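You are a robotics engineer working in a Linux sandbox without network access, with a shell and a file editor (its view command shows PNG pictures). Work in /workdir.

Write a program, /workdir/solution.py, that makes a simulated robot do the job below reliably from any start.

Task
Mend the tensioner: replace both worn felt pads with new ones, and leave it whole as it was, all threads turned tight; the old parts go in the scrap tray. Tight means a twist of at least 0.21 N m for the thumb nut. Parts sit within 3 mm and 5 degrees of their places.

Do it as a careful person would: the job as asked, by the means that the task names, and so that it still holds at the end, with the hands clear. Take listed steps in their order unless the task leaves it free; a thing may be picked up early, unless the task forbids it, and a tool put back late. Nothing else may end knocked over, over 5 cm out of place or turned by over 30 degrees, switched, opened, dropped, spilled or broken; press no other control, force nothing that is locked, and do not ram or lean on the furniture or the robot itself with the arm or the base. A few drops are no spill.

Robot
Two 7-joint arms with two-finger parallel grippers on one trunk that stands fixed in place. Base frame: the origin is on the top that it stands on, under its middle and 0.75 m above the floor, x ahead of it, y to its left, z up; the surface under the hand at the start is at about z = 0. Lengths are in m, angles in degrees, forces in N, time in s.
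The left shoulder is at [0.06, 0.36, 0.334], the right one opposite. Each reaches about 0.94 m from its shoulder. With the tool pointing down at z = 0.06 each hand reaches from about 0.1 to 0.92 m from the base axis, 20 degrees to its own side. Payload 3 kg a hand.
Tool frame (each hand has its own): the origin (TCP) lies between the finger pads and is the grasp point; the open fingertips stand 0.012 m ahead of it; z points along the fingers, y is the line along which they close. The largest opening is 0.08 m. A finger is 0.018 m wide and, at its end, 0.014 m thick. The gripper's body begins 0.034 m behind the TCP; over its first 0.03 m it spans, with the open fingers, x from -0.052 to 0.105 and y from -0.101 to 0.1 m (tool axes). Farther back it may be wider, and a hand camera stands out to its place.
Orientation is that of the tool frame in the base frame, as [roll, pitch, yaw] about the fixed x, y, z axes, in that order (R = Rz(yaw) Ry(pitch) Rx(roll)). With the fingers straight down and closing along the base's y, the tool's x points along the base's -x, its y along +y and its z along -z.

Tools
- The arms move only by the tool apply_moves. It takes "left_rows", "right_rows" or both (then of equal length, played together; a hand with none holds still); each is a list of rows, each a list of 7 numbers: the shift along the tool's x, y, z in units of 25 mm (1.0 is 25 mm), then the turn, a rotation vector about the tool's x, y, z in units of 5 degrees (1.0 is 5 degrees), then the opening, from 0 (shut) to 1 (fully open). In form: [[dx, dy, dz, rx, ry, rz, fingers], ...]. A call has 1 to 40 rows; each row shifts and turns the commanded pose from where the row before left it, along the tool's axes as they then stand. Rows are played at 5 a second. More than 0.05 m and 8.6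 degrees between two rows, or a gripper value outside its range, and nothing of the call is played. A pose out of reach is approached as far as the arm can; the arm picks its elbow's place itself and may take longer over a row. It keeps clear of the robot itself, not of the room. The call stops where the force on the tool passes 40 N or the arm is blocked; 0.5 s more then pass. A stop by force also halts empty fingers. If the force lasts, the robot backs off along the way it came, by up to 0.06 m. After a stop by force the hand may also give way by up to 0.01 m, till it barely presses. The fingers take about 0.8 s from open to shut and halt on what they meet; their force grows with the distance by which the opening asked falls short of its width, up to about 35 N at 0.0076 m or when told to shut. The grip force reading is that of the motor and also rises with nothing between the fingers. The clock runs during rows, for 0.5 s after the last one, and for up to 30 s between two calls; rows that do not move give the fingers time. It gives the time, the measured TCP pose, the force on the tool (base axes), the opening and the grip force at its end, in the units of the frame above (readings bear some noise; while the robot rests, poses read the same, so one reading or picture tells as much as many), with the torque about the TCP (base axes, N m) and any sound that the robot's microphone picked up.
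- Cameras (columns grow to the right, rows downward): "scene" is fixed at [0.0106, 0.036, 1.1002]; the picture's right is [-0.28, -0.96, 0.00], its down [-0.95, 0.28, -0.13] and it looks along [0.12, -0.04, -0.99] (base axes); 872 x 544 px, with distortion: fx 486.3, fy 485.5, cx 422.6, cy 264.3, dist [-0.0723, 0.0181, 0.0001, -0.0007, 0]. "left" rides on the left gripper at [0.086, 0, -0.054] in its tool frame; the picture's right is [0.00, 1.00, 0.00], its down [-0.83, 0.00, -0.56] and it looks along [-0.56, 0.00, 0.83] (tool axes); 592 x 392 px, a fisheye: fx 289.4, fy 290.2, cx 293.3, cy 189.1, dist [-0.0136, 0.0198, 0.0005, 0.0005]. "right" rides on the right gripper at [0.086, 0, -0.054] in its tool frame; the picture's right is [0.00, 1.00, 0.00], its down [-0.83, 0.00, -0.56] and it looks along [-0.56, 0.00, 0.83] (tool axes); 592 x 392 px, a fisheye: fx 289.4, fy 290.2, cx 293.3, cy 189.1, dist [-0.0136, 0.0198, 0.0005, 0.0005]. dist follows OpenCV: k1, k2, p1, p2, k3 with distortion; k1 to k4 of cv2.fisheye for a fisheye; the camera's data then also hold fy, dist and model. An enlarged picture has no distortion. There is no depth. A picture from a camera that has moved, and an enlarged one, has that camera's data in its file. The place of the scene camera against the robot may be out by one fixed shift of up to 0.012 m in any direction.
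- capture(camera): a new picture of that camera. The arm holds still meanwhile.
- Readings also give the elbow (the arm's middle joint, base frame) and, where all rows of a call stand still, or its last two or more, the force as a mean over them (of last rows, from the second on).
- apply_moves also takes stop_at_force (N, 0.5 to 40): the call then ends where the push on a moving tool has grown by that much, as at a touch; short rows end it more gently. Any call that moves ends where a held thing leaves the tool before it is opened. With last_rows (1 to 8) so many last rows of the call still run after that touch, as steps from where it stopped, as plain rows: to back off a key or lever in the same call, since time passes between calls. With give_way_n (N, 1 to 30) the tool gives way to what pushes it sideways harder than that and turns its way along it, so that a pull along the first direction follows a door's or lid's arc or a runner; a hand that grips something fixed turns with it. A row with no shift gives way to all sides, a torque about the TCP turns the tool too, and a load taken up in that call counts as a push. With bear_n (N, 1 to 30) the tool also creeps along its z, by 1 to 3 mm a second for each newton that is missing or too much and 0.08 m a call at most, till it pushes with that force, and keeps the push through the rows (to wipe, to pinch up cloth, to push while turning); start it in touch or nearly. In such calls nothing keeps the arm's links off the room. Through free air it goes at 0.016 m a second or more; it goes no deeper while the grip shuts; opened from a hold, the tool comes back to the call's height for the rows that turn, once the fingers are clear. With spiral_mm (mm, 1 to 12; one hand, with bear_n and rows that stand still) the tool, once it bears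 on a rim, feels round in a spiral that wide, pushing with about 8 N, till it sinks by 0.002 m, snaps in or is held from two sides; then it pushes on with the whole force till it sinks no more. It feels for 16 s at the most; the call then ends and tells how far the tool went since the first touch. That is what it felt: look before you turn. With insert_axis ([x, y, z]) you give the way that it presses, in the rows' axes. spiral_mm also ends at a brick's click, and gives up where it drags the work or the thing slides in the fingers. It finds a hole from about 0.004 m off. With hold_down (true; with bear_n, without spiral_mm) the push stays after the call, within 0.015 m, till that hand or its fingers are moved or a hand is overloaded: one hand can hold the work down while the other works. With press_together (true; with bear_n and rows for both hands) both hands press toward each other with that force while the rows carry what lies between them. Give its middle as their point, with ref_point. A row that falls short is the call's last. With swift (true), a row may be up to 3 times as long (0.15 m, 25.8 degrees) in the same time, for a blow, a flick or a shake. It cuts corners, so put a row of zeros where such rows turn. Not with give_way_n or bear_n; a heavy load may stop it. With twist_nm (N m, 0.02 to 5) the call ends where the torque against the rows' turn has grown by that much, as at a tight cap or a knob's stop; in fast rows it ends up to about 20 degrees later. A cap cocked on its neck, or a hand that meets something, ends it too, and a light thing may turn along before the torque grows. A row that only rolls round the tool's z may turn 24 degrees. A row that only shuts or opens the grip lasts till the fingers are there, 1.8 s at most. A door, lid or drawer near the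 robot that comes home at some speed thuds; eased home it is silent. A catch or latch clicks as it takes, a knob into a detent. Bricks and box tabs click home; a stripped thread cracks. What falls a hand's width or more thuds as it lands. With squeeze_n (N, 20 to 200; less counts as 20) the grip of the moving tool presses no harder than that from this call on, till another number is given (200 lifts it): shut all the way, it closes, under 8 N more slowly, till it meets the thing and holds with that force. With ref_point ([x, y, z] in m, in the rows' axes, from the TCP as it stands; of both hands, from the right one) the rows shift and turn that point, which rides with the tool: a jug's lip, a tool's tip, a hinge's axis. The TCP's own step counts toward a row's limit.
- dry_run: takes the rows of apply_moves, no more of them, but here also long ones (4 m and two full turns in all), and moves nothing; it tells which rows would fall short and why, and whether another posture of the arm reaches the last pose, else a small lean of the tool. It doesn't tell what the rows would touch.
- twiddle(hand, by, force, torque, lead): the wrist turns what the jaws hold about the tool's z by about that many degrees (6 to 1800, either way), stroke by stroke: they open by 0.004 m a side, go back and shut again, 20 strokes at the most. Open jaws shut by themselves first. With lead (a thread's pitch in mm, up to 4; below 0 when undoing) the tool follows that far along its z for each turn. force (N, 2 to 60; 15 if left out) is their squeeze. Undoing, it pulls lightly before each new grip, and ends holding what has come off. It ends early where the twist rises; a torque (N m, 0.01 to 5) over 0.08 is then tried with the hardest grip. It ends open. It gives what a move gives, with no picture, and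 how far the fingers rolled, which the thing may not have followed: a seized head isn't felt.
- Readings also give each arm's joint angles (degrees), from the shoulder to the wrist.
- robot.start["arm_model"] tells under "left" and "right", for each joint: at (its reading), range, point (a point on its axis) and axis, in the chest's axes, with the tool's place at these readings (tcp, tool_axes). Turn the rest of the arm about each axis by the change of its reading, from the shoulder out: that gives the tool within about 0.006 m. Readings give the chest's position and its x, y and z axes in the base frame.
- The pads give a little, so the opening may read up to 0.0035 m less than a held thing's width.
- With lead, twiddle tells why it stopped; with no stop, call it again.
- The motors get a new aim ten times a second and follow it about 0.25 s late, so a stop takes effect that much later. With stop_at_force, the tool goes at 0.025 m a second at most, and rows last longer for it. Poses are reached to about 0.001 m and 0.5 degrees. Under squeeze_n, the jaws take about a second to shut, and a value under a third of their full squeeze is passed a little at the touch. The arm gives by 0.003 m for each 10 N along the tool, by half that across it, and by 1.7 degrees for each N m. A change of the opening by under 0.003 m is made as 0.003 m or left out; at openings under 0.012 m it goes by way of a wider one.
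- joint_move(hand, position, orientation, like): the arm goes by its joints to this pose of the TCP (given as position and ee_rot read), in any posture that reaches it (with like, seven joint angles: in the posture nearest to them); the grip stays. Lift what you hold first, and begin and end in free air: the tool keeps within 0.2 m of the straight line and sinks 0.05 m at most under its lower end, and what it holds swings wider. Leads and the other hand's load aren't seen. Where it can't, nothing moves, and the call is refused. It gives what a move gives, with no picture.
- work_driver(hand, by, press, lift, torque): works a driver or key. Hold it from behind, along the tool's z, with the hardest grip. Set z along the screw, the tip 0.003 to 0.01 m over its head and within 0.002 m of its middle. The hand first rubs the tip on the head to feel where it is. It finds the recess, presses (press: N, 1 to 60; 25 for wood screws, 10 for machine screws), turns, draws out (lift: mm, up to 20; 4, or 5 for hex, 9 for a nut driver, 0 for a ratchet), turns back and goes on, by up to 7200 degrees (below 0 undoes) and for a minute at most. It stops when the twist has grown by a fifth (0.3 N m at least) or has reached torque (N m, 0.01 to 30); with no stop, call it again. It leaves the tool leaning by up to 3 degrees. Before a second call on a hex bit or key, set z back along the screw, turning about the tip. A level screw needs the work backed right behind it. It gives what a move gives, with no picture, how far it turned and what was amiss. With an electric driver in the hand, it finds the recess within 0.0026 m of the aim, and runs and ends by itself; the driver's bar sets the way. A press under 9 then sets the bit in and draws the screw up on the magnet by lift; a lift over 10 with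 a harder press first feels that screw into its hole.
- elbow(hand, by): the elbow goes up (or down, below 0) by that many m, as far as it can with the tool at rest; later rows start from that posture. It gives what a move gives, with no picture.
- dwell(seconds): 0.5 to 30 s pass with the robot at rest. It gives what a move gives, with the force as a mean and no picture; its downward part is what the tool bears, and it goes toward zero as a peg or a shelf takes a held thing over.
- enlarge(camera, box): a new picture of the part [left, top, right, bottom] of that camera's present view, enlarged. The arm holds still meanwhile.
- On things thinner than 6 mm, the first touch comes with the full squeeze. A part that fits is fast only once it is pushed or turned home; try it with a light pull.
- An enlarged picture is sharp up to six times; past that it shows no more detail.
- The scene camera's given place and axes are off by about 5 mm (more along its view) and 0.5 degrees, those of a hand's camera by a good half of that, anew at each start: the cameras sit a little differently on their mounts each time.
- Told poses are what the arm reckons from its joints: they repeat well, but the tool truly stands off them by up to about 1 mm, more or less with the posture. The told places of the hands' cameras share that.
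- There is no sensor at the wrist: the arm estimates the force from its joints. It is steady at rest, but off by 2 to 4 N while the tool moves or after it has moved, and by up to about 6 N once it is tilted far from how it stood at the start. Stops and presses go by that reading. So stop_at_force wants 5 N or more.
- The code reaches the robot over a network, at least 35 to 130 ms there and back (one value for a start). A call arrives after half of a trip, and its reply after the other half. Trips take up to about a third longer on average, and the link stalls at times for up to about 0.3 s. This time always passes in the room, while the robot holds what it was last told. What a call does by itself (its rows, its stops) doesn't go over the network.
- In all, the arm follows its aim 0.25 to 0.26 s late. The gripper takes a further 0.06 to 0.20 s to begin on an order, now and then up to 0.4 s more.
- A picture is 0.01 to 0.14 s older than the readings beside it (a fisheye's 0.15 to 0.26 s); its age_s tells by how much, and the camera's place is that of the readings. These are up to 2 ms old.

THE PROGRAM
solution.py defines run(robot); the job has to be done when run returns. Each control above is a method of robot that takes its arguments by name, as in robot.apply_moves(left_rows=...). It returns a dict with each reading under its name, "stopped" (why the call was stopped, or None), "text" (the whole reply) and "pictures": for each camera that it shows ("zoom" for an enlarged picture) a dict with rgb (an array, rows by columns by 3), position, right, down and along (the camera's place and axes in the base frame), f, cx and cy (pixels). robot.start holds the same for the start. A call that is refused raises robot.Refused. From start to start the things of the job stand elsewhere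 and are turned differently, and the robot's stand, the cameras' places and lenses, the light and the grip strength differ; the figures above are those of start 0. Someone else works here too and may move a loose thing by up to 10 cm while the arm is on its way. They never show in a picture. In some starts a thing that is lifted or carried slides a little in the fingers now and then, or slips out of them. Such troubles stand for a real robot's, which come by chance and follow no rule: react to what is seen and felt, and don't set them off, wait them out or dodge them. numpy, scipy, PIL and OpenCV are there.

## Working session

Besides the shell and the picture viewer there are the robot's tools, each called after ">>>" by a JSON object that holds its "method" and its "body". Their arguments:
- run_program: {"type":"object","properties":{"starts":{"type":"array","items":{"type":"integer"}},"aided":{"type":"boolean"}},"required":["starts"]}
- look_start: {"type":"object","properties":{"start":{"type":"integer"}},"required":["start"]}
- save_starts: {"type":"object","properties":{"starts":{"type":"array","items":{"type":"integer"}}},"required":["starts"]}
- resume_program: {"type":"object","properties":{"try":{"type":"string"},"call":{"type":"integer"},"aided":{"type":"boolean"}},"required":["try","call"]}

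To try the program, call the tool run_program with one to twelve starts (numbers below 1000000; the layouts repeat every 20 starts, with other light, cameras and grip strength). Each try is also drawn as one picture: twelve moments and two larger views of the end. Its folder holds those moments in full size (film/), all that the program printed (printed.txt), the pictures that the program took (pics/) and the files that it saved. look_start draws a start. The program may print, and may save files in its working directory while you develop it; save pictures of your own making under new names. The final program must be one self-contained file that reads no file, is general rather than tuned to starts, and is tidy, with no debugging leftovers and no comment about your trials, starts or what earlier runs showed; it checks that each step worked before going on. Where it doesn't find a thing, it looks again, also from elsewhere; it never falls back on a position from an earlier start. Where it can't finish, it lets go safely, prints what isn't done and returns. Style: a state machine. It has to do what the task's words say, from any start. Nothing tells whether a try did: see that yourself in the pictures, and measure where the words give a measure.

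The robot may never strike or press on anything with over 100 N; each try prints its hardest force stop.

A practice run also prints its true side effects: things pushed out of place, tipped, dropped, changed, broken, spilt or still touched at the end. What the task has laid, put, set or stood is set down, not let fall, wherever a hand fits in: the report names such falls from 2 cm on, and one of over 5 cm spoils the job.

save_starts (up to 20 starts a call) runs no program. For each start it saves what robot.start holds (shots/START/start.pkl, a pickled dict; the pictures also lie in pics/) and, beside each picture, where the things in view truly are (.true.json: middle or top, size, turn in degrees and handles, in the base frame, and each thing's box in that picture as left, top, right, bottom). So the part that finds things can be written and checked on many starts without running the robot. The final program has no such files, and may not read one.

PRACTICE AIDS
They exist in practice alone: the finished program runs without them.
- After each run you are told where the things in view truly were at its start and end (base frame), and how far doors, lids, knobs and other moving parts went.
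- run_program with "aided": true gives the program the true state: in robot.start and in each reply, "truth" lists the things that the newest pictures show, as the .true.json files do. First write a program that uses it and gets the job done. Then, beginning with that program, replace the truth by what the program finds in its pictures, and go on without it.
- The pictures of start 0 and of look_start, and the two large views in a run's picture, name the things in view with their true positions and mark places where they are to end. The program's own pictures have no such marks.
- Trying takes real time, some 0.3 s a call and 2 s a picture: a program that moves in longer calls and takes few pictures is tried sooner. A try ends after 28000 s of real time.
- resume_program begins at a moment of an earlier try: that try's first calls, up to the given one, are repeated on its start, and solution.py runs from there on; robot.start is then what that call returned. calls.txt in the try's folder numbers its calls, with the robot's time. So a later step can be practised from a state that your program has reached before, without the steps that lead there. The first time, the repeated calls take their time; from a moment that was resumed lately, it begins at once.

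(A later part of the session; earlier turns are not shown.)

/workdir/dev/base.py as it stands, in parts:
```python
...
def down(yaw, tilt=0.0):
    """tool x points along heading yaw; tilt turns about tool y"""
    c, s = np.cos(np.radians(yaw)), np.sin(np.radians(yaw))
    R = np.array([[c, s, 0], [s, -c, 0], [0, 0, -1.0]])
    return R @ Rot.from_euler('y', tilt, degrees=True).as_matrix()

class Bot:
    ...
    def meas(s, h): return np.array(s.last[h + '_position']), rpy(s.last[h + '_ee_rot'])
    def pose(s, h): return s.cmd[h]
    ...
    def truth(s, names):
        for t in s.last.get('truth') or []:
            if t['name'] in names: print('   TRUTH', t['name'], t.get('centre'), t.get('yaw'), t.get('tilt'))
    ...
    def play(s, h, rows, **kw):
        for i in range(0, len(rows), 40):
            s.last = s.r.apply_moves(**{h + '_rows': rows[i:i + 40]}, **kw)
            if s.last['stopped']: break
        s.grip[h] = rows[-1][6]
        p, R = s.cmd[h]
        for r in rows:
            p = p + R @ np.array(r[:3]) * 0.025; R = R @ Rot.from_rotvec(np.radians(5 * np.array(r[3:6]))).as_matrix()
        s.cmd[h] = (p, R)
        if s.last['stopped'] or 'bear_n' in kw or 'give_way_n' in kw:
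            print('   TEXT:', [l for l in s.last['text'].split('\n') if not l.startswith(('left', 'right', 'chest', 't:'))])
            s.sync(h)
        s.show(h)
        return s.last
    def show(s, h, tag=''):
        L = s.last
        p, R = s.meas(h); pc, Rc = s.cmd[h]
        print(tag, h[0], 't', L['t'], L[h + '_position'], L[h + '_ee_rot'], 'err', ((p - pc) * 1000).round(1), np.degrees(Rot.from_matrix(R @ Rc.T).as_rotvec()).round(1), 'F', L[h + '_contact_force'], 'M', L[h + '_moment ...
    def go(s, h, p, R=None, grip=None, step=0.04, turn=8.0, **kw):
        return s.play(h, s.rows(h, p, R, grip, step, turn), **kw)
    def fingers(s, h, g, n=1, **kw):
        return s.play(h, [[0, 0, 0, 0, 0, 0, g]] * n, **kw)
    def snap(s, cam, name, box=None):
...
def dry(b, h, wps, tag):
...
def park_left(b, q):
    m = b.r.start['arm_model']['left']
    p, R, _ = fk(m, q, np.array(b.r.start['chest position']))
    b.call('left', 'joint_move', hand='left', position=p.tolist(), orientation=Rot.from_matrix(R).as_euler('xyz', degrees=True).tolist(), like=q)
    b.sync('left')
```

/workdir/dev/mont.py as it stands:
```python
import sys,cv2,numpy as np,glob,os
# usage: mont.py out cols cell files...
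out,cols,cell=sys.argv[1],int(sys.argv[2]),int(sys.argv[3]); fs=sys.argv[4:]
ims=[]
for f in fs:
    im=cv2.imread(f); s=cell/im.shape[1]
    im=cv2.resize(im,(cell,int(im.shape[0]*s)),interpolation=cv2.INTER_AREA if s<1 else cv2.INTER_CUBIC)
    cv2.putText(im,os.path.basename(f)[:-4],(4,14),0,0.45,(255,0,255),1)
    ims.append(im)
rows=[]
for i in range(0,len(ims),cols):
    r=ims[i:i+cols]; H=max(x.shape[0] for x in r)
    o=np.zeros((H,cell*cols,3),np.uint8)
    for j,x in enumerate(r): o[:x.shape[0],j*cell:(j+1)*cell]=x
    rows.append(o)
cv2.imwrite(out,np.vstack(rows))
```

View /workdir/pics/a.png

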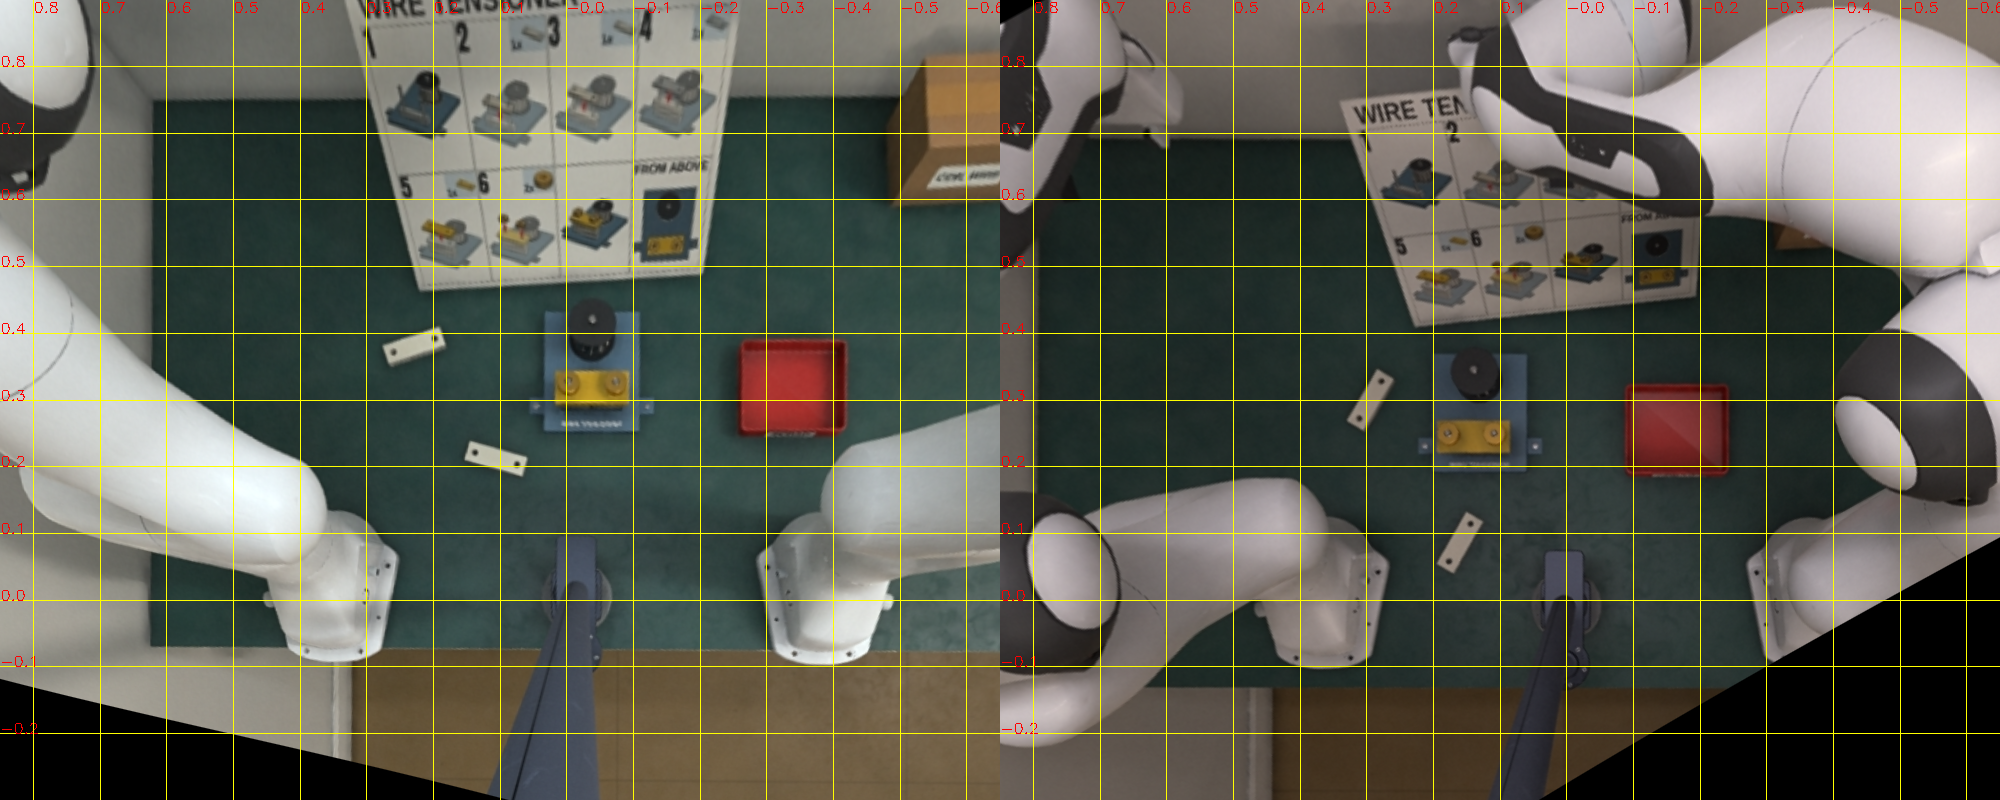

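```bash
cd /workdir; python3 - <<'EOF'
s=open('dev/base.py').read()
s=s.replace("""        s.show(h)
        return s.last
    def show""","""        s.show(h)
        if np.linalg.norm(s.meas(h)[0] - s.cmd[h][0]) > 0.008:
            print(s.last['text']); raise RuntimeError('fell short')
        return s.last
    def show""")
open('dev/base.py','w').write(s)
EOF
cat > dev/e4.py <<'EOF'
def run(robot):
    b = Bot(robot)
    p, R = b.pose('left')
    b.go('left', [p[0], p[1], 0.45])
    b.go('left', [0.50, 0.40, 0.60])
    h = 'right'
    p, R = b.pose(h)
    b.go(h, [p[0], p[1], 0.42])
    b.go(h, [0.33, -0.15, 0.40])
    b.go(h, [0.25, 0.05, 0.28], down(-90))
    b.go(h, [0.25, 0.10, 0.2], down(-90))
    for az in (55, 85):
        park_left(b, [az, -8, -az, 70, 0, 115, 0])
        for (x, y, yaw) in [(0.059, 0.227, -160), (0.059, 0.227, -90), (0.059, 0.227, -110), (0.059, 0.227, -70), (0.09, 0.23, -110), (0.163, 0.22, -170), (0.163, 0.22, -130), (0.193, 0.261, -90), (0.193, 0.261, -50), (0.17, 0.25, -160), (0.17, 0.25, -120), (0.17, 0.25, -50), (0.14, 0.27, -50), (0.119, 0.167, -85), (0.122, 0.163, -44), (0.19, 0.191, -82), (0.22, 0.254, -135), (0.233, 0.226, -165)]:
            dry(b, h, [([x, y, 0.15], down(yaw)), ([x, y, 0.0135], down(yaw))], (x, y, yaw))
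    b.snap('scene', 's3')
    b.go(h, [0.12, 0.17, 0.15], down(-90), grip=0.0)
    b.snap(h, 'o4')
    b.go(h, [0.059, 0.227, 0.08], down(-90), grip=0.0)
    b.snap(h, 'o5'); b.snap('scene', 's5')
    b.go(h, [0.059, 0.227, 0.032])
    b.go(h, [0.059, 0.227, 0.015], step=0.002, stop_at_force=6)
    b.snap(h, 'o6')
    p, R = b.pose(h)
    b.go(h, p + [0.06, -0.07, -0.001], step=0.01, stop_at_force=20)
    r = b.snap(h, 'o7'); b.last['truth'] = r['truth']; b.truth(['felt pad'])
    p, R = b.pose(h)
    b.go(h, p, down(-45), stop_at_force=20)
    r = b.snap(h, 'o8'); b.last['truth'] = r['truth']; b.truth(['felt pad'])
    b.go(h, p + [0, 0, 0.1])
EOF
cat dev/base.py dev/e4.py > solution.py
```

```text
(no output)
```

>>> {"method": "run_program", "body": {"starts": [0], "aided": true}}

```text
start 0: the program crashed; ended at 18 s after 48 calls; force stops 0; side effects: none; picture: runs/006_start0/film.png
truly, at the start (base frame, m): felt pad middle [0.059, 0.227, 0.005], turned -160.0 degrees; felt pad middle [0.285, 0.264, 0.005], turned -146.0 degrees; pressure plate middle [0.287, 0.08, 0.052], turned -90.0 degrees; wire guard middle [0.287, 0.08, 0.06], turned -90.0 degrees; thumb nut middle [0.287, 0.112, 0.072], turned -90.0 degrees; thumb nut middle [0.287, 0.048, 0.072], turned -90.0 degrees; worn felt pad middle [0.287, 0.08, 0.033], turned -90.0 degrees; worn felt pad middle [0.287, 0.08, 0.043], turned -90.0 degrees; scrap tray top [0.307, -0.21, 0.004], turned -90.0 degrees; leaflet middle [0.542, 0.116, 0.133], turned -90.0 degrees; stock carton middle [0.647, -0.44, 0.05], turned -87.0 degrees
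truly, at the end (base frame, m): felt pad middle [0.059, 0.227, 0.005], turned -160.0 degrees; felt pad middle [0.285, 0.264, 0.005], turned -146.0 degrees; pressure plate middle [0.287, 0.08, 0.052], turned -90.0 degrees; wire guard middle [0.287, 0.08, 0.06], turned -90.0 degrees; thumb nut middle [0.287, 0.112, 0.072], turned -90.0 degrees; thumb nut middle [0.287, 0.048, 0.072], turned -90.0 degrees; worn felt pad middle [0.287, 0.08, 0.033], turned -90.0 degrees; worn felt pad middle [0.287, 0.08, 0.043], turned -90.0 degrees
: the arm would meet the other arm; short by 0.026 m and 5.0 degrees; no clear posture reaches the last pose from here)
DRY (0.119, 0.167, -85) ok
DRY (0.122, 0.163, -44) ok
DRY (0.19, 0.191, -82) ok
DRY (0.22, 0.254, -135) (row 3: the arm would meet the other arm; short by 0.011 m and 3.0 degrees; no clear posture reaches the last pose from here; it does with the tool turned by [0.0, 15.0, 0.0] degrees about the base ax
DRY (0.233, 0.226, -165) ok
 r t 17.4 [0.1204, 0.1697, 0.1489] [-179.9, -0.4, -90.1] err [ 0.4 -0.3 -1.1] [-0.4 -0.1 -0.1] F [-1.1, 0.2, 0.5] M [0.1, -0.09, 0.03] op 0.0 27.0 q [57.1, 15.5, 26.0, 130.3, -11.6, 36.6, 1.8] stop None
 r t 18.4 [0.0819, 0.2053, 0.106] [-180.0, -0.1, -90.1] err [ 22.9 -21.7  26. ] [-0.1  0.  -0.1] F [-0.3, 0.5, 0.1] M [0.0, -0.01, 0.12] op 0.0 26.8 q [65.4, 25.3, 21.8, 123.4, -16.5, 34.2, 9.2] stop None
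t: 18.4
left_position: [0.5409, 0.4034, 0.6483]
left_ee_rot: [-172.0, -4.1, 179.5]
left_contact_force: [-0.1, 1.7, -1.1]
left_moment: [-0.26, 0.0, 0.18]
left_opening: 0.08
left_finger_force: 0.1
left_joint angles: [83.5, -7.2, -84.4, 70.1, 0.8, 114.9, -0.5]
left_elbow: [0.138, 0.401, 0.649]
right_position: [0.0819, 0.2053, 0.106]
right_ee_rot: [-180.0, -0.1, -90.1]
right_contact_force: [-0.3, 0.5, 0.1]
right_moment: [0.0, -0.01, 0.12]
right_opening: 0.0
right_finger_force: 26.8
right_joint angles: [65.4, 25.3, 21.8, 123.4, -16.5, 34.2, 9.2]
right_elbow: [0.117, -0.162, 0.5869]
right hand out of reach, approached as far as the arm can: row 2 (row 2: the arm would meet the robot's body; short by 0.005 m and 0.0 degrees)
right joints allow a turn about the tool's z of: [0.0, -10.0]
chest position: [0.0, -0.0001, 0.3339]
chest axes: [[1.0, 0.0, 0.0], [0.0, 1.0, 0.0], [0.0, 0.0, 1.0]]
Traceback (most recent call last):
  File "solution.py", line 112, in run
    b.go(h, [0.059, 0.227, 0.08], down(-90), grip=0.0)
    ~~~~^^^^^^^^^^^^^^^^^^^^^^^^^^^^^^^^^^^^^^^^^^^^^^
  File "solution.py", line 60, in go
    return s.play(h, s.rows(h, p, R, grip, step, turn), **kw)
           ~~~~~~^^^^^^^^^^^^^^^^^^^^^^^^^^^^^^^^^^^^^^^^^^^^
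  File "solution.py", line 53, in play
    print(s.last['text']); raise RuntimeError('fell short')
                           ^^^^^^^^^^^^^^^^^^^^^^^^^^^^^^^^
RuntimeError: fell short
```

```bash
cd /workdir; d=$(ls -d runs/* | tail -1); cut -c1-260 $d/printed.txt | head -70; cd $d; python3 ../../dev/mont.py ../../pics/a.png 3 500 s3.png o4.png o5.png s5.png o7.png o8.png
```

```text
 l t 1.6 [0.538, 0.4015, 0.4503] [-180.0, 0.1, -180.0] err [-0.5  0.3  0.3] [ 0.  -0.1 -0. ] F [2.9, 0.8, -1.2] M [-0.08, 0.25, -0.07] op 0.08 0.0 q [-3.8, -14.8, -1.0, 117.4, -0.3, 77.3, -4.8] stop None
 l t 2.9 [0.4996, 0.4001, 0.6003] [-180.0, 0.1, -180.0] err [-0.4  0.1  0.3] [ 0.  -0.1 -0. ] F [2.0, 0.9, -1.4] M [-0.29, 0.15, 0.02] op 0.08 0.0 q [-3.7, -16.6, -1.1, 96.8, -0.3, 99.7, -4.9] stop None
 r t 3.9 [0.6338, -0.1604, 0.4199] [180.0, 0.1, -180.0] err [-0.3  0.  -0.1] [ 0.  -0.1  0. ] F [-1.1, -0.1, -0.3] M [0.08, -0.06, 0.05] op 0.08 0.0 q [14.3, 8.2, 5.2, 95.2, -0.8, 76.6, 19.7] stop None
 r t 6.2 [0.3294, -0.1507, 0.3994] [-180.0, 0.2, 180.0] err [-0.6 -0.7 -0.6] [-0.  -0.2 -0. ] F [-0.1, 1.2, -0.2] M [0.08, 0.01, 0.06] op 0.08 0.1 q [22.3, -40.9, 12.5, 145.2, 8.4, 75.0, 29.7] stop None
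 r t 9.1 [0.2503, 0.0502, 0.2795] [180.0, -0.2, -89.9] err [ 0.3  0.2 -0.5] [-0.2 -0.   0.1] F [-0.6, 0.3, -0.4] M [0.06, -0.07, 0.12] op 0.08 0.1 q [46.0, -13.1, 18.8, 140.8, 5.2, 52.0, -28.9] stop None
 r t 10.2 [0.2498, 0.1002, 0.1989] [-180.0, -0.3, -90.1] err [-0.2  0.2 -1.1] [-0.3  0.  -0.1] F [-1.7, 0.1, -0.7] M [0.0, -0.12, 0.14] op 0.08 0.1 q [46.0, 3.3, 21.6, 136.6, -1.9, 40.7, -20.9] stop None
joint_move l t 12.6 [0.5185, 0.3979, 0.6805] [-173.3, -0.4, 179.6] err [18.5 -2.1 80.5] [-6.7  0.4 -0.4] F [1.5, 1.2, 1.3] M [-0.11, 0.13, 0.05] op 0.08 0.2 q [50.4, -7.2, -51.6, 70.0, 1.2, 115.0, -0.9] stop None
   TEXT: []
DRY (0.059, 0.227, -160) (row 4: the arm would meet the other arm; short by 0.042 m and 13.0 degrees; no clear posture reaches the last pose from here)
DRY (0.059, 0.227, -90) (row 4: the arm would meet the other arm; short by 0.015 m and 0.0 degrees; no clear posture reaches the last pose from here; it does with the tool turned by [30.0, 0.0, 0.0] degrees about the base ax
DRY (0.059, 0.227, -110) (row 4: the arm would meet the other arm; short by 0.015 m and 1.0 degrees; no clear posture reaches the last pose from here; it does with the tool turned by [27.0, 13.0, 0.0] degrees about the base a
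DRY (0.059, 0.227, -70) (row 4: the arm would meet the other arm; short by 0.015 m and 1.0 degrees; no clear posture reaches the last pose from here; it does with the tool turned by [28.0, 10.0, 0.0] degrees about the base a
DRY (0.09, 0.23, -110) (row 5: the arm would meet the robot's body; short by 0.014 m and 0.0 degrees; no clear posture reaches the last pose from here; it does with the tool turned by [27.0, 13.0, 0.0] degrees about the bas
DRY (0.163, 0.22, -170) (row 5: the arm would meet the robot's body; short by 0.016 m and 0.0 degrees; no clear posture reaches the last pose from here; it does with the tool turned by [17.0, 25.0, 0.0] degrees about the bas
DRY (0.163, 0.22, -130) (row 4: the arm would meet the robot's body; short by 0.016 m and 0.0 degrees; no clear posture reaches the last pose from here; it does with the tool turned by [19.0, 23.0, 0.0] degrees about the bas
DRY (0.193, 0.261, -90) (row 4: the arm would meet the robot's body; short by 0.016 m and 0.0 degrees; no clear posture reaches the last pose from here; it does with the tool turned by [0.0, 30.0, 0.0] degrees about the base
DRY (0.193, 0.261, -50) ok
DRY (0.17, 0.25, -160) (row 3: the arm would meet the other arm; short by 0.011 m and 4.0 degrees; no clear posture reaches the last pose from here)
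DRY (0.17, 0.25, -120) (row 3: the arm would meet the other arm; short by 0.009 m and 1.0 degrees; no clear posture reaches the last pose from here)
DRY (0.17, 0.25, -50) (row 5: the arm would meet the robot's body; short by 0.048 m and 0.0 degrees; no clear posture reaches the last pose from here; it does with the tool turned by [1.0, 15.0, 0.0] degrees about the base
DRY (0.14, 0.27, -50) (row 5: the arm would meet the robot's body; short by 0.011 m and 0.0 degrees; no clear posture reaches the last pose from here)
DRY (0.119, 0.167, -85) ok
DRY (0.122, 0.163, -44) ok
DRY (0.19, 0.191, -82) ok
DRY (0.22, 0.254, -135) (row 4: the arm would meet the robot's body; short by 0.016 m and 0.0 degrees; no clear posture reaches the last pose from here; it does with the tool turned by [0.0, 15.0, 0.0] degrees about the base
DRY (0.233, 0.226, -165) ok
joint_move l t 15.1 [0.541, 0.4033, 0.6482] [-172.0, -4.1, 179.4] err [ 22.5   5.4 -32.3] [-1.3  3.7 -0.1] F [0.1, 1.5, -1.1] M [-0.24, 0.0, 0.2] op 0.08 0.0 q [83.6, -7.2, -84.5, 70.1, 0.8, 114.9, -0.5] stop None
   TEXT: []
DRY (0.059, 0.227, -160) (row 4: the arm would meet the other arm; short by 0.042 m and 13.0 degrees; no clear posture reaches the last pose from here)
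DRY (0.059, 0.227, -90) (row 5: the arm would meet the robot's body; short by 0.004 m and 0.0 degrees; no clear posture reaches the last pose from here; it does with the tool turned by [30.0, 0.0, 0.0] degrees about the base
DRY (0.059, 0.227, -110) (row 5: the arm would meet the robot's body; short by 0.004 m and 0.0 degrees; no clear posture reaches the last pose from here; it does with the tool turned by [27.0, 13.0, 0.0] degrees about the bas
DRY (0.059, 0.227, -70) (row 5: the arm would meet the robot's body; short by 0.004 m and 0.0 degrees; no clear posture reaches the last pose from here; it does with the tool turned by [28.0, 10.0, 0.0] degrees about the bas
DRY (0.09, 0.23, -110) (row 5: the arm would meet the robot's body; short by 0.014 m and 0.0 degrees; no clear posture reaches the last pose from here; it does with the tool turned by [27.0, 13.0, 0.0] degrees about the bas
DRY (0.163, 0.22, -170) (row 4: the arm would meet the other arm; short by 0.009 m and 5.0 degrees; no clear posture reaches the last pose from here; it does with the tool turned by [17.0, 25.0, 0.0] degrees about the base a
DRY (0.163, 0.22, -130) (row 4: the arm would meet the robot's body; short by 0.016 m and 0.0 degrees; no clear posture reaches the last pose from here; it does with the tool turned by [19.0, 23.0, 0.0] degrees about the bas
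DRY (0.193, 0.261, -90) (row 4: the arm would meet the robot's body; short by 0.016 m and 0.0 degrees; no clear posture reaches the last pose from here; it does with the tool turned by [0.0, 30.0, 0.0] degrees about the base
DRY (0.193, 0.261, -50) ok
DRY (0.17, 0.25, -160) (row 3: the arm would meet the other arm; short by 0.034 m and 14.0 degrees; no clear posture reaches the last pose from here)
DRY (0.17, 0.25, -120) (row 3: the arm would meet the other arm; short by 0.012 m and 2.0 degrees; no clear posture reaches the last pose from here)
DRY (0.17, 0.25, -50) (row 5: the arm would meet the robot's body; short by 0.048 m and 0.0 degrees; no clear posture reaches the last pose from here; it does with the tool turned by [1.0, 15.0, 0.0] degrees about the base
DRY (0.14, 0.27, -50) (row 4: the arm would meet the other arm; short by 0.026 m and 5.0 degrees; no clear posture reaches the last pose from here)
DRY (0.119, 0.167, -85) ok
DRY (0.122, 0.163, -44) ok
DRY (0.19, 0.191, -82) ok
DRY (0.22, 0.254, -135) (row 3: the arm would meet the other arm; short by 0.011 m and 3.0 degrees; no clear posture reaches the last pose from here; it does with the tool turned by [0.0, 15.0, 0.0] degrees about the base ax
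DRY (0.233, 0.226, -165) ok
 r t 17.4 [0.1204, 0.1697, 0.1489] [-179.9, -0.4, -90.1] err [ 0.4 -0.3 -1.1] [-0.4 -0.1 -0.1] F [-1.1, 0.2, 0.5] M [0.1, -0.09, 0.03] op 0.0 27.0 q [57.1, 15.5, 26.0, 130.3, -11.6, 36.6, 1.8] stop None
 r t 18.4 [0.0819, 0.2053, 0.106] [-180.0, -0.1, -90.1] err [ 22.9 -21.7  26. ] [-0.1  0.  -0.1] F [-0.3, 0.5, 0.1] M [0.0, -0.01, 0.12] op 0.0 26.8 q [65.4, 25.3, 21.8, 123.4, -16.5, 34.2, 9.2] stop None
t: 18.4
left_position: [0.5409, 0.4034, 0.6483]
left_ee_rot: [-172.0, -4.1, 179.5]
left_contact_force: [-0.1, 1.7, -1.1]
left_moment: [-0.26, 0.0, 0.18]
left_opening: 0.08
left_finger_force: 0.1
left_joint angles: [83.5, -7.2, -84.4, 70.1, 0.8, 114.9, -0.5]
left_elbow: [0.138, 0.401, 0.649]
right_position: [0.0819, 0.2053, 0.106]
right_ee_rot: [-180.0, -0.1, -90.1]
right_contact_force: [-0.3, 0.5, 0.1]
right_moment: [0.0, -0.01, 0.12]
right_opening: 0.0
right_finger_force: 26.8
right_joint angles: [65.4, 25.3, 21.8, 123.4, -16.5, 34.2, 9.2]
right_elbow: [0.117, -0.162, 0.5869]
right hand out of reach, approached as far as the arm can: row 2 (row 2: the arm would meet the robot's body; short by 0.005 m and 0.0 degrees)
right joints allow a turn about the tool's z of: [0.0, -10.0]
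chest position: [0.0, -0.0001, 0.3339]
chest axes: [[1.0, 0.0, 0.0], [0.0, 1.0, 0.0], [0.0, 0.0, 1.0]]
Traceback (most recent call last):[ WARN:0@0.024] global loadsave.cpp:275 findDecoder imread_('o5.png'): can't open/read file: check file path/integrity
Traceback (most recent call last):
  File "/workdir/runs/006_start0/../../dev/mont.py", line 6, in <module>
    im=cv2.imread(f); s=cell/im.shape[1]
                             ^^^^^^^^
AttributeError: 'NoneType' object has no attribute 'shape'
```

```bash
cd /workdir; cat > dev/e4.py <<'EOF'
def run(robot):
    b = Bot(robot)
    p, R = b.pose('left')
    b.go('left', [p[0], p[1], 0.45])
    b.go('left', [0.50, 0.40, 0.60])
    h = 'right'
    p, R = b.pose(h)
    b.go(h, [p[0], p[1], 0.42])
    b.go(h, [0.33, -0.15, 0.40])
    b.go(h, [0.25, 0.05, 0.28], down(-90))
    park_left(b, [60, -8, -60, 70, 0, 115, 0])
    b.go(h, [0.15, 0.14, 0.17], down(-90), grip=0.0)
    for tilt in (-10, -15, -20, -25):
        for (x, y, yaw) in [(0.059, 0.227, -90), (0.059, 0.24, -90), (0.163, 0.22, -54), (0.193, 0.261, -37), (0.17, 0.25, -45), (0.14, 0.27, -50), (0.45, 0.44, -115)]:
            R = down(yaw, tilt); tip = np.array([x, y, 0.022])
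            dry(b, h, [(tip - R[:, 2] * 0.07, R), (tip, R)], (x, y, yaw, tilt))
    R = down(-90, -22)
    b.go(h, [0.059, 0.2, 0.08], R, grip=0.0)
    b.snap(h, 'o5'); b.snap('scene', 's5')
    b.go(h, [0.059, 0.229, 0.034])
    b.go(h, [0.059, 0.229, 0.015], step=0.002, stop_at_force=6)
    b.snap(h, 'o6')
    p, R = b.pose(h)
    b.go(h, p + [0.05, -0.09, -0.001], step=0.01, stop_at_force=20)
    r = b.snap(h, 'o7'); b.last['truth'] = r['truth']; b.truth(['felt pad'])
    p, R = b.pose(h)
    b.go(h, p + [0, 0, 0.1])
    b.snap(h, 'o8')
EOF
cat dev/base.py dev/e4.py > solution.py
```

```text
(no output)
```

>>> {"method": "run_program", "body": {"starts": [0], "aided": true}}

```text
start 0: the program ran to its end; ended at 27 s after 45 calls; force stops 0; side effects: none; picture: runs/007_start0/film.png
truly, at the start (base frame, m): felt pad middle [0.059, 0.227, 0.005], turned -160.0 degrees; felt pad middle [0.285, 0.264, 0.005], turned -146.0 degrees; pressure plate middle [0.287, 0.08, 0.052], turned -90.0 degrees; wire guard middle [0.287, 0.08, 0.06], turned -90.0 degrees; thumb nut middle [0.287, 0.112, 0.072], turned -90.0 degrees; thumb nut middle [0.287, 0.048, 0.072], turned -90.0 degrees; worn felt pad middle [0.287, 0.08, 0.033], turned -90.0 degrees; worn felt pad middle [0.287, 0.08, 0.043], turned -90.0 degrees; scrap tray top [0.307, -0.21, 0.004], turned -90.0 degrees; leaflet middle [0.542, 0.116, 0.133], turned -90.0 degrees; stock carton middle [0.647, -0.44, 0.05], turned -87.0 degrees
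truly, at the end (base frame, m): felt pad middle [0.01, 0.179, 0.005], turned -160.0 degrees; felt pad middle [0.285, 0.264, 0.005], turned -146.0 degrees; pressure plate middle [0.287, 0.08, 0.052], turned -90.0 degrees; wire guard middle [0.287, 0.08, 0.06], turned -90.0 degrees; thumb nut middle [0.287, 0.112, 0.072], turned -90.0 degrees; thumb nut middle [0.287, 0.048, 0.072], turned -90.0 degrees; worn felt pad middle [0.287, 0.08, 0.033], turned -90.0 degrees; worn felt pad middle [0.287, 0.08, 0.043], turned -90.0 degrees; scrap tray middle [0.307, -0.21, 0.014], turned -90.0 degrees; leaflet middle [0.542, 0.116, 0.133], turned -90.0 degrees
would meet the robot's body; short by 0.012 m and 0.0 degrees; no clear posture reaches the last pose from here; it does with the tool turned by [15.0, 0.0, 0.0] degrees about the base
DRY (0.163, 0.22, -54, -20) ok
DRY (0.193, 0.261, -37, -20) ok
DRY (0.17, 0.25, -45, -20) ok
DRY (0.14, 0.27, -50, -20) (row 4: the arm would meet the robot's body; short by 0.016 m and 0.0 degrees; no clear posture reaches the last pose from here; it does with the tool turned by [3.0, 29.0, 7.0] degrees about the base
DRY (0.45, 0.44, -115, -20) (row 8: the arm is stretched; short by 0.028 m and 0.0 degrees; no clear posture reaches the last pose from here)
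DRY (0.059, 0.227, -90, -25) ok
DRY (0.059, 0.24, -90, -25) (row 5: the arm would meet the robot's body; short by 0.025 m and 0.0 degrees; no clear posture reaches the last pose from here; it does with the tool turned by [11.0, 10.0, 4.0] degrees about the bas
DRY (0.163, 0.22, -54, -25) ok
DRY (0.193, 0.261, -37, -25) ok
DRY (0.17, 0.25, -45, -25) ok
DRY (0.14, 0.27, -50, -25) (row 5: the arm would meet the robot's body; short by 0.029 m and 0.0 degrees; no clear posture reaches the last pose from here; it does with the tool turned by [2.0, 14.0, 4.0] degrees about the base
DRY (0.45, 0.44, -115, -25) (row 9: the arm is stretched; short by 0.034 m and 0.0 degrees; no clear posture reaches the last pose from here)
 r t 16.1 [0.0601, 0.1997, 0.0799] [-179.9, 21.7, -90.2] err [ 1.1 -0.3 -0.1] [-0.3 -0.1 -0.2] F [-2.1, -0.7, -0.8] M [0.14, -0.16, 0.05] op 0.0 27.2 q [82.2, 26.3, 0.9, 134.3, -41.6, -3.0, 35.1] stop None
 r t 17.1 [0.0591, 0.2259, 0.0376] [-179.9, 21.8, -90.1] err [ 0.1 -3.1  3.6] [-0.2 -0.1 -0.1] F [-2.4, -1.5, -0.7] M [0.25, -0.34, -0.01] op 0.0 27.7 q [85.9, 35.4, -2.4, 126.9, -40.9, -5.2, 35.8] stop None
 r t 21.2 [0.0593, 0.2264, 0.0216] [-179.9, 21.9, -90.1] err [ 0.3 -2.6  6.6] [-0.1 -0.1 -0.1] F [-0.6, 0.1, 0.2] M [0.06, 0.05, 0.13] op 0.0 26.8 q [41.5, 50.2, 41.6, 118.4, -96.7, 22.1, 68.5] stop None
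 r t 25.9 [0.1088, 0.137, 0.0211] [-179.9, 21.9, -90.1] err [-0.2 -2.   7.1] [-0.1 -0.1 -0.1] F [-3.3, 0.8, -1.0] M [-0.22, -0.12, -0.05] op 0.0 27.0 q [31.2, 42.5, 40.3, 131.0, -112.2, 16.1, 79.2] stop None
   TRUTH felt pad [0.01, 0.179, 0.005] -160.0 0
   TRUTH felt pad [0.285, 0.264, 0.005] -146.0 0
 r t 27.0 [0.1084, 0.1361, 0.1214] [-179.9, 21.8, -90.1] err [-0.6 -2.9  7.4] [-0.2 -0.1 -0.1] F [-0.9, 0.1, -0.7] M [0.16, -0.1, -0.16] op 0.0 27.3 q [25.3, 22.8, 47.5, 141.5, -78.0, 8.8, 53.9] stop None
```

```bash
cd /workdir; d=$(ls -d runs/* | tail -1); cut -c1-200 $d/printed.txt | grep DRY | cut -c1-100; cd $d; python3 ../../dev/mont.py ../../pics/a.png 3 500 o5.png s5.png o6.png o7.png o8.png
```

```text
DRY (0.059, 0.227, -90, -10) (row 4: the arm would meet the robot's body; short by 0.032 m and 0.0 d
DRY (0.059, 0.24, -90, -10) (row 3: the arm would meet the robot's body; short by 0.02 m and 1.0 deg
DRY (0.163, 0.22, -54, -10) ok
DRY (0.193, 0.261, -37, -10) ok
DRY (0.17, 0.25, -45, -10) ok
DRY (0.14, 0.27, -50, -10) (row 3: the arm would meet the robot's body; short by 0.02 m and 6.0 degr
DRY (0.45, 0.44, -115, -10) (row 8: the arm is stretched; short by 0.044 m and 3.0 degrees; no clear
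DRY (0.059, 0.227, -90, -15) (row 5: the arm would meet the robot's body; short by 0.031 m and 0.0 d
DRY (0.059, 0.24, -90, -15) (row 3: the arm would meet the robot's body; short by 0.006 m and 1.0 de
DRY (0.163, 0.22, -54, -15) ok
DRY (0.193, 0.261, -37, -15) ok
DRY (0.17, 0.25, -45, -15) ok
DRY (0.14, 0.27, -50, -15) (row 3: the arm would meet the robot's body; short by 0.009 m and 3.0 deg
DRY (0.45, 0.44, -115, -15) (row 7: the arm is stretched; short by 0.02 m and 1.0 degrees; no clear 
DRY (0.059, 0.227, -90, -20) (row 5: the arm would meet the robot's body; short by 0.007 m and 0.0 d
DRY (0.059, 0.24, -90, -20) (row 4: the arm would meet the robot's body; short by 0.012 m and 0.0 de
DRY (0.163, 0.22, -54, -20) ok
DRY (0.193, 0.261, -37, -20) ok
DRY (0.17, 0.25, -45, -20) ok
DRY (0.14, 0.27, -50, -20) (row 4: the arm would meet the robot's body; short by 0.016 m and 0.0 deg
DRY (0.45, 0.44, -115, -20) (row 8: the arm is stretched; short by 0.028 m and 0.0 degrees; no clear
DRY (0.059, 0.227, -90, -25) ok
DRY (0.059, 0.24, -90, -25) (row 5: the arm would meet the robot's body; short by 0.025 m and 0.0 de
DRY (0.163, 0.22, -54, -25) ok
DRY (0.193, 0.261, -37, -25) ok
DRY (0.17, 0.25, -45, -25) ok
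DRY (0.14, 0.27, -50, -25) (row 5: the arm would meet the robot's body; short by 0.029 m and 0.0 deg
DRY (0.45, 0.44, -115, -25) (row 9: the arm is stretched; short by 0.034 m and 0.0 degrees; no clear
```

View /workdir/pics/a.png

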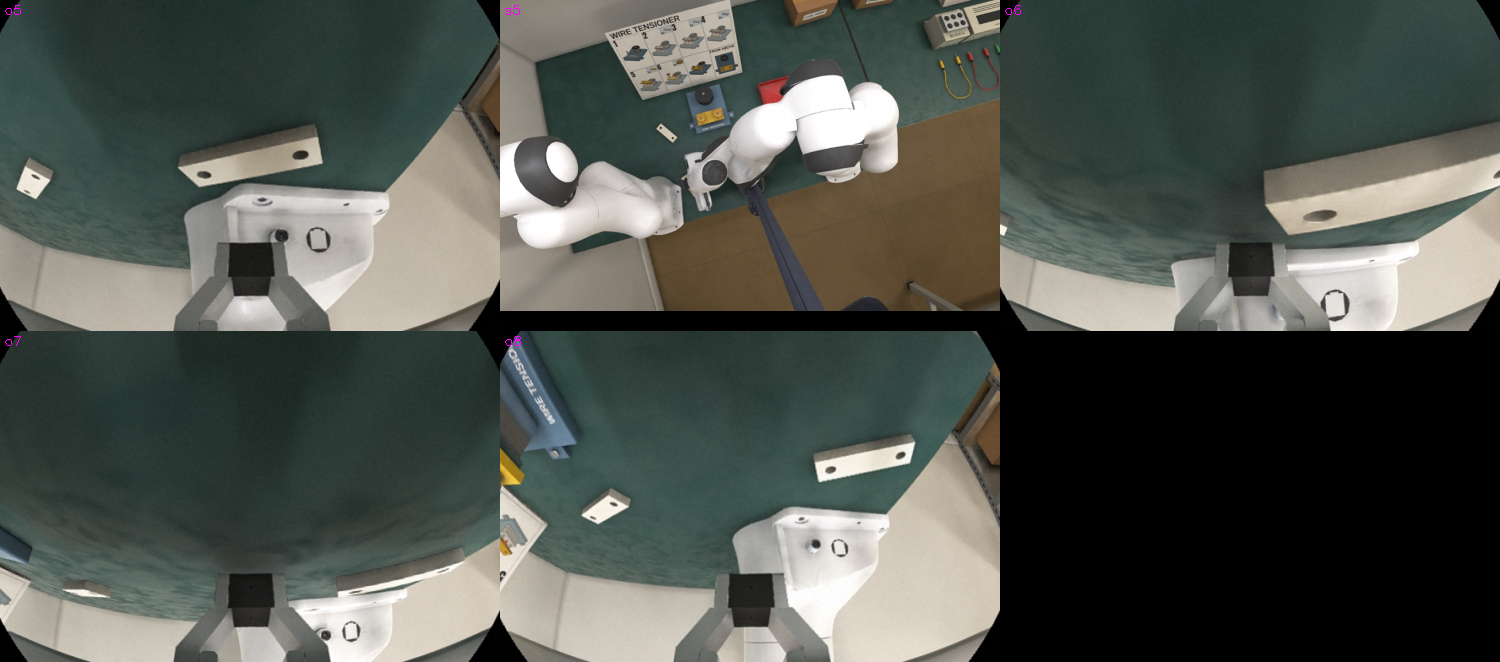

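```bash
cd /workdir; d=$(ls -d runs/* | tail -1); cd $d; python3 ../../dev/mont.py ../../pics/b.png 3 600 film/0[5-9]* film/10*
```

```text
(no output)
```

View /workdir/pics/b.png

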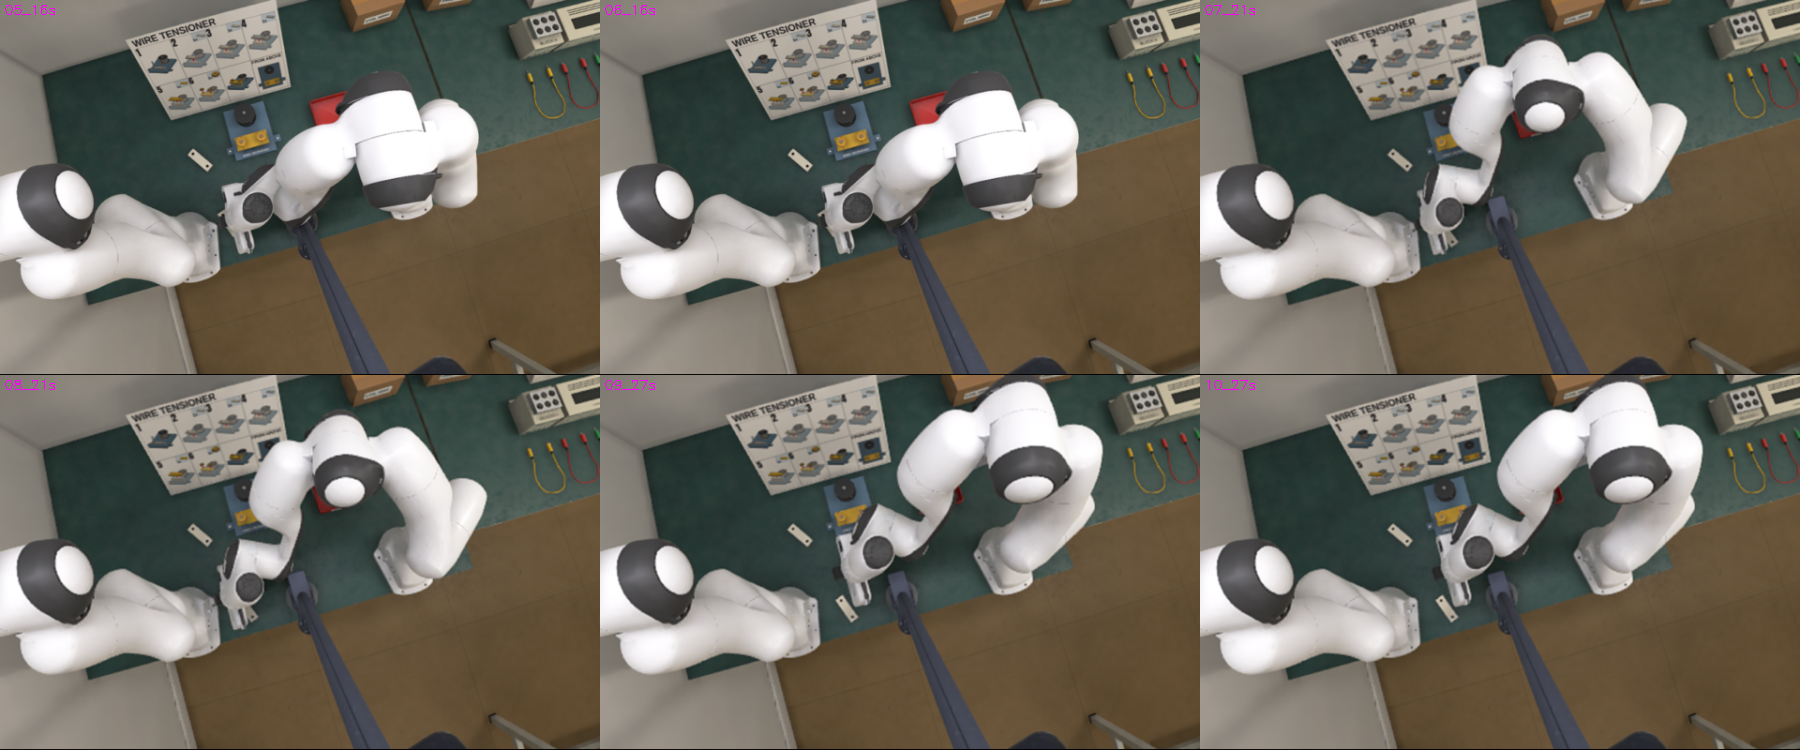

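```bash
cd /workdir; cat > dev/e5.py <<'EOF'
h = 'right'
def find(b, name):
    r = b.r.capture(camera=h)
    return [t for t in r['truth'] if t['name'] == name and 'centre' in t]
def stroke(b, sign, dz, n=8, a=4.5, **kw):
    rows = [[0, 0, 0, 0, 0, 0, 0.5]] + [[0, 0, dz / 0.025, 0, 0, 0, 0.5]] + [[0, 0, 0, 0, 0, -sign * a, 0.5]] * n + [[0, 0, 0, 0, 0, 0, 0.5]] + [[0, 0, 0, 0, 0, 0, 0.0]] + [[0, 0, 0, 0, 0, sign * a, 0.0]] * n
    return b.play(h, rows, **kw)
def setdown(b, xy, z, R, og, name):
    b.go(h, [xy[0], xy[1], 0.125], R)
    b.go(h, [xy[0], xy[1], z + 0.008], R)
    b.go(h, [xy[0], xy[1], z - 0.006], R, step=0.002, stop_at_force=6)
    b.fingers(h, og)
    b.go(h, [xy[0], xy[1], z + 0.03], R)
    b.snap(h, name + '_low')
    b.go(h, [xy[0], xy[1] + 0.02, 0.125], R)
    b.snap(h, name + '_parked'); b.snap(h, name + '_parkedz', [200, 30, 400, 230])
def run(robot):
    b = Bot(robot)
    T = [t for t in robot.start['truth'] if t['name'] == 'wire guard'][0]['centre']; x, y = T[:2]
    p, R = b.pose('left')
    b.go('left', [p[0], p[1], 0.45]); b.go('left', [0.50, 0.40, 0.60])
    p, R = b.pose(h)
    b.go(h, [p[0], p[1], 0.42]); b.go(h, [0.33, -0.15, 0.40])
    park_left(b, [60, -8, -60, 70, 0, 115, 0])
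    R = down(-90)
    b.go(h, [x, y, 0.2], R)
    for i, yaw in enumerate((-90, -170, -10)):
        b.go(h, [x, y, 0.15], down(yaw)); b.go(h, [x, y, 0.14], down(yaw))
        b.snap(h, f'cal{i}', [170, 60, 420, 310])
    spots = {'nut0': (0.15, y - 0.22), 'nut1': (0.15, y - 0.15), 'guard': (0.24, y - 0.15), 'plate': (0.32, y - 0.15)}
    for i, sy in enumerate((-0.032, 0.032)):
        b.go(h, [x, y + sy, 0.11], down(-70), grip=0.5)
        b.go(h, [x, y + sy, 0.11], down(20))
        b.go(h, [x, y + sy, 0.081], step=0.01, stop_at_force=8)
        for k in range(15):
            stroke(b, -1, -0.000625 if k else 0)
        p, _ = b.pose(h)
        b.go(h, p + [0, 0, 0.02], step=0.004, stop_at_force=10)
        b.go(h, [x, y + sy, 0.125], R)
        b.snap(h, f'nut{i}_held', [220, 200, 370, 350])
        setdown(b, spots[f'nut{i}'], 0.0165, R, 0.55, f'nut{i}')
    for name, zt, w in (('guard', 0.064, 0.044), ('plate', 0.056, 0.036), ('worn1', 0.048, 0.028), ('worn0', 0.038, 0.028)):
        b.go(h, [x, y, 0.125], R, grip=(w + 0.016) / 0.08)
        b.snap(h, name + '_on'); b.snap(h, name + '_onz', [180, 60, 410, 290])
        b.go(h, [x, y, 0.085], R)
        b.go(h, [x, y, zt + 0.0055], R, step=0.005, stop_at_force=8)
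        b.snap(h, name + '_pre')
        b.fingers(h, 0.0)
        b.go(h, [x, y, 0.105], step=0.005, stop_at_force=15)
        b.snap(h, name + '_held'); b.snap(h, name + '_heldz', [180, 140, 410, 370])
        if name in spots: setdown(b, spots[name], 0.0135, R, (w + 0.016) / 0.08, name)
        else: setdown(b, (x + 0.02 + (0.03 if name == 'worn1' else -0.03), y - 0.29), 0.0195, R, (w + 0.012) / 0.08, name)
    b.go(h, [x, y, 0.125], R, grip=0.6)
    b.snap(h, 'bare'); b.snap(h, 'barez', [180, 60, 410, 290])
    b.go(h, [x, y, 0.125], down(-170))
    b.snap(h, 'bare2'); b.snap(h, 'bare2z', [180, 60, 410, 290])
    b.go(h, [x, y, 0.2], R)
    b.snap(h, 'bare3')
EOF
cat dev/base.py dev/e5.py > solution.py
```

```text
(no output)
```

>>> {"method": "run_program", "body": {"starts": [1], "aided": true}}

```text
start 1: the program crashed; ended at 122 s after 37 calls; force stops 0; side effects: wt nut1 is still touched; picture: runs/008_start1/film.png
truly, at the start (base frame, m): felt pad middle [0.374, 0.242, 0.005], turned 108.0 degrees; felt pad middle [0.207, 0.12, 0.005], turned -106.0 degrees; pressure plate middle [0.287, -0.02, 0.052], turned -90.0 degrees; wire guard middle [0.287, -0.02, 0.06], turned -90.0 degrees; thumb nut middle [0.287, 0.012, 0.072], turned -90.0 degrees; thumb nut middle [0.287, -0.052, 0.072], turned -90.0 degrees; worn felt pad middle [0.287, -0.02, 0.033], turned -90.0 degrees; worn felt pad middle [0.287, -0.02, 0.043], turned -90.0 degrees; scrap tray top [0.307, -0.31, 0.004], turned -90.0 degrees; leaflet middle [0.566, 0.032, 0.133], turned -87.0 degrees; stock carton middle [0.647, -0.54, 0.05], turned -87.0 degrees; scrap tray middle [0.307, -0.31, 0.014], turned -90.0 degrees
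truly, at the end (base frame, m): felt pad middle [0.374, 0.242, 0.005], turned 108.0 degrees; felt pad middle [0.207, 0.12, 0.005], turned -106.0 degrees; pressure plate middle [0.287, -0.02, 0.052], turned -90.0 degrees; wire guard middle [0.287, -0.02, 0.06], turned -90.0 degrees; thumb nut middle [0.287, 0.012, 0.072], turned -90.0 degrees; thumb nut middle [0.216, -0.149, 0.114], turned -14.0 degrees; worn felt pad middle [0.287, -0.02, 0.033], turned -90.0 degrees; worn felt pad middle [0.287, -0.02, 0.043], turned -90.0 degrees; scrap tray top [0.307, -0.31, 0.004], turned -90.0 degrees; scrap tray middle [0.307, -0.31, 0.014], turned -90.0 degrees; leaflet middle [0.566, 0.032, 0.133], turned -87.0 degrees
[24.9, 5.4, 26.7, 158.8, -8.8, 16.7, -140.1] stop None
 r t 116.3 [0.2868, -0.0523, 0.1094] [179.8, 0.0, 19.8] err [-0.2 -0.3 -0.4] [-0.2 -0.1 -0.2] F [-0.7, -1.8, 0.7] M [0.2, -0.09, 0.04] op 0.0283 44.0 q [24.5, 0.7, 28.8, 159.4, -1.4, 20.1, -145.2] stop None
 r t 119.7 [0.2866, -0.052, 0.1248] [179.9, 0.0, -89.9] err [-0.4  0.  -0.2] [-0.   0.1  0.1] F [-0.8, -0.9, 0.1] M [0.19, -0.11, 0.03] op 0.0283 43.7 q [23.6, -2.9, 30.9, 159.5, 4.0, 23.0, -39.3] stop None
 r t 122.2 [0.2157, -0.1498, 0.1246] [179.9, 0.0, -89.8] err [65.7 90.2 -0.4] [-0.   0.1  0.2] F [-0.5, -1.1, 0.0] M [0.05, 0.0, 0.07] op 0.0283 44.4 q [-2.1, -66.3, 83.8, 173.7, 81.1, 67.2, -85.5] stop None
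t: 122.2
left_position: [0.5223, 0.3994, 0.6752]
left_ee_rot: [-172.9, -0.9, 179.6]
left_contact_force: [-0.4, -0.6, 1.2]
left_moment: [-0.02, -0.07, -0.02]
left_opening: 0.08
left_finger_force: 0.0
left_joint angles: [56.2, -7.2, -57.3, 70.1, 1.1, 114.9, -0.8]
left_elbow: [0.12, 0.3951, 0.653]
right_position: [0.2157, -0.1498, 0.1246]
right_ee_rot: [179.9, 0.0, -89.8]
right_contact_force: [-0.5, -1.1, 0.0]
right_moment: [0.05, 0.0, 0.07]
right_opening: 0.0283
right_finger_force: 44.4
right_joint angles: [-2.1, -66.3, 83.8, 173.7, 81.1, 67.2, -85.5]
right_elbow: [-0.223, -0.2679, 0.4688]
right hand out of reach, approached as far as the arm can: row 4 (row 4: joint 4 at its end (1 is at the shoulder); short by 0.034 m and 0.0 degrees)
right joints allow a turn about the tool's z of: [200.0, -120.0]
chest position: [0.0001, -0.0001, 0.3338]
chest axes: [[1.0, 0.0, 0.0], [0.0, 1.0, 0.0], [0.0, 0.0, 1.0]]
head pan, tilt: [-14.6, 67.1]
Traceback (most recent call last):
  File "solution.py", line 134, in run
    setdown(b, spots[f'nut{i}'], 0.0165, R, 0.55, f'nut{i}')
    ~~~~~~~^^^^^^^^^^^^^^^^^^^^^^^^^^^^^^^^^^^^^^^^^^^^^^^^^
  File "solution.py", line 102, in setdown
    b.go(h, [xy[0], xy[1], 0.125], R)
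    ~~~~^^^^^^^^^^^^^^^^^^^^^^^^^^^^^
  File "solution.py", line 60, in go
    return s.play(h, s.rows(h, p, R, grip, step, turn), **kw)
           ~~~~~~^^^^^^^^^^^^^^^^^^^^^^^^^^^^^^^^^^^^^^^^^^^^
  File "solution.py", line 53, in play
    print(s.last['text']); raise RuntimeError('fell short')
                           ^^^^^^^^^^^^^^^^^^^^^^^^^^^^^^^^
RuntimeError: fell short
```

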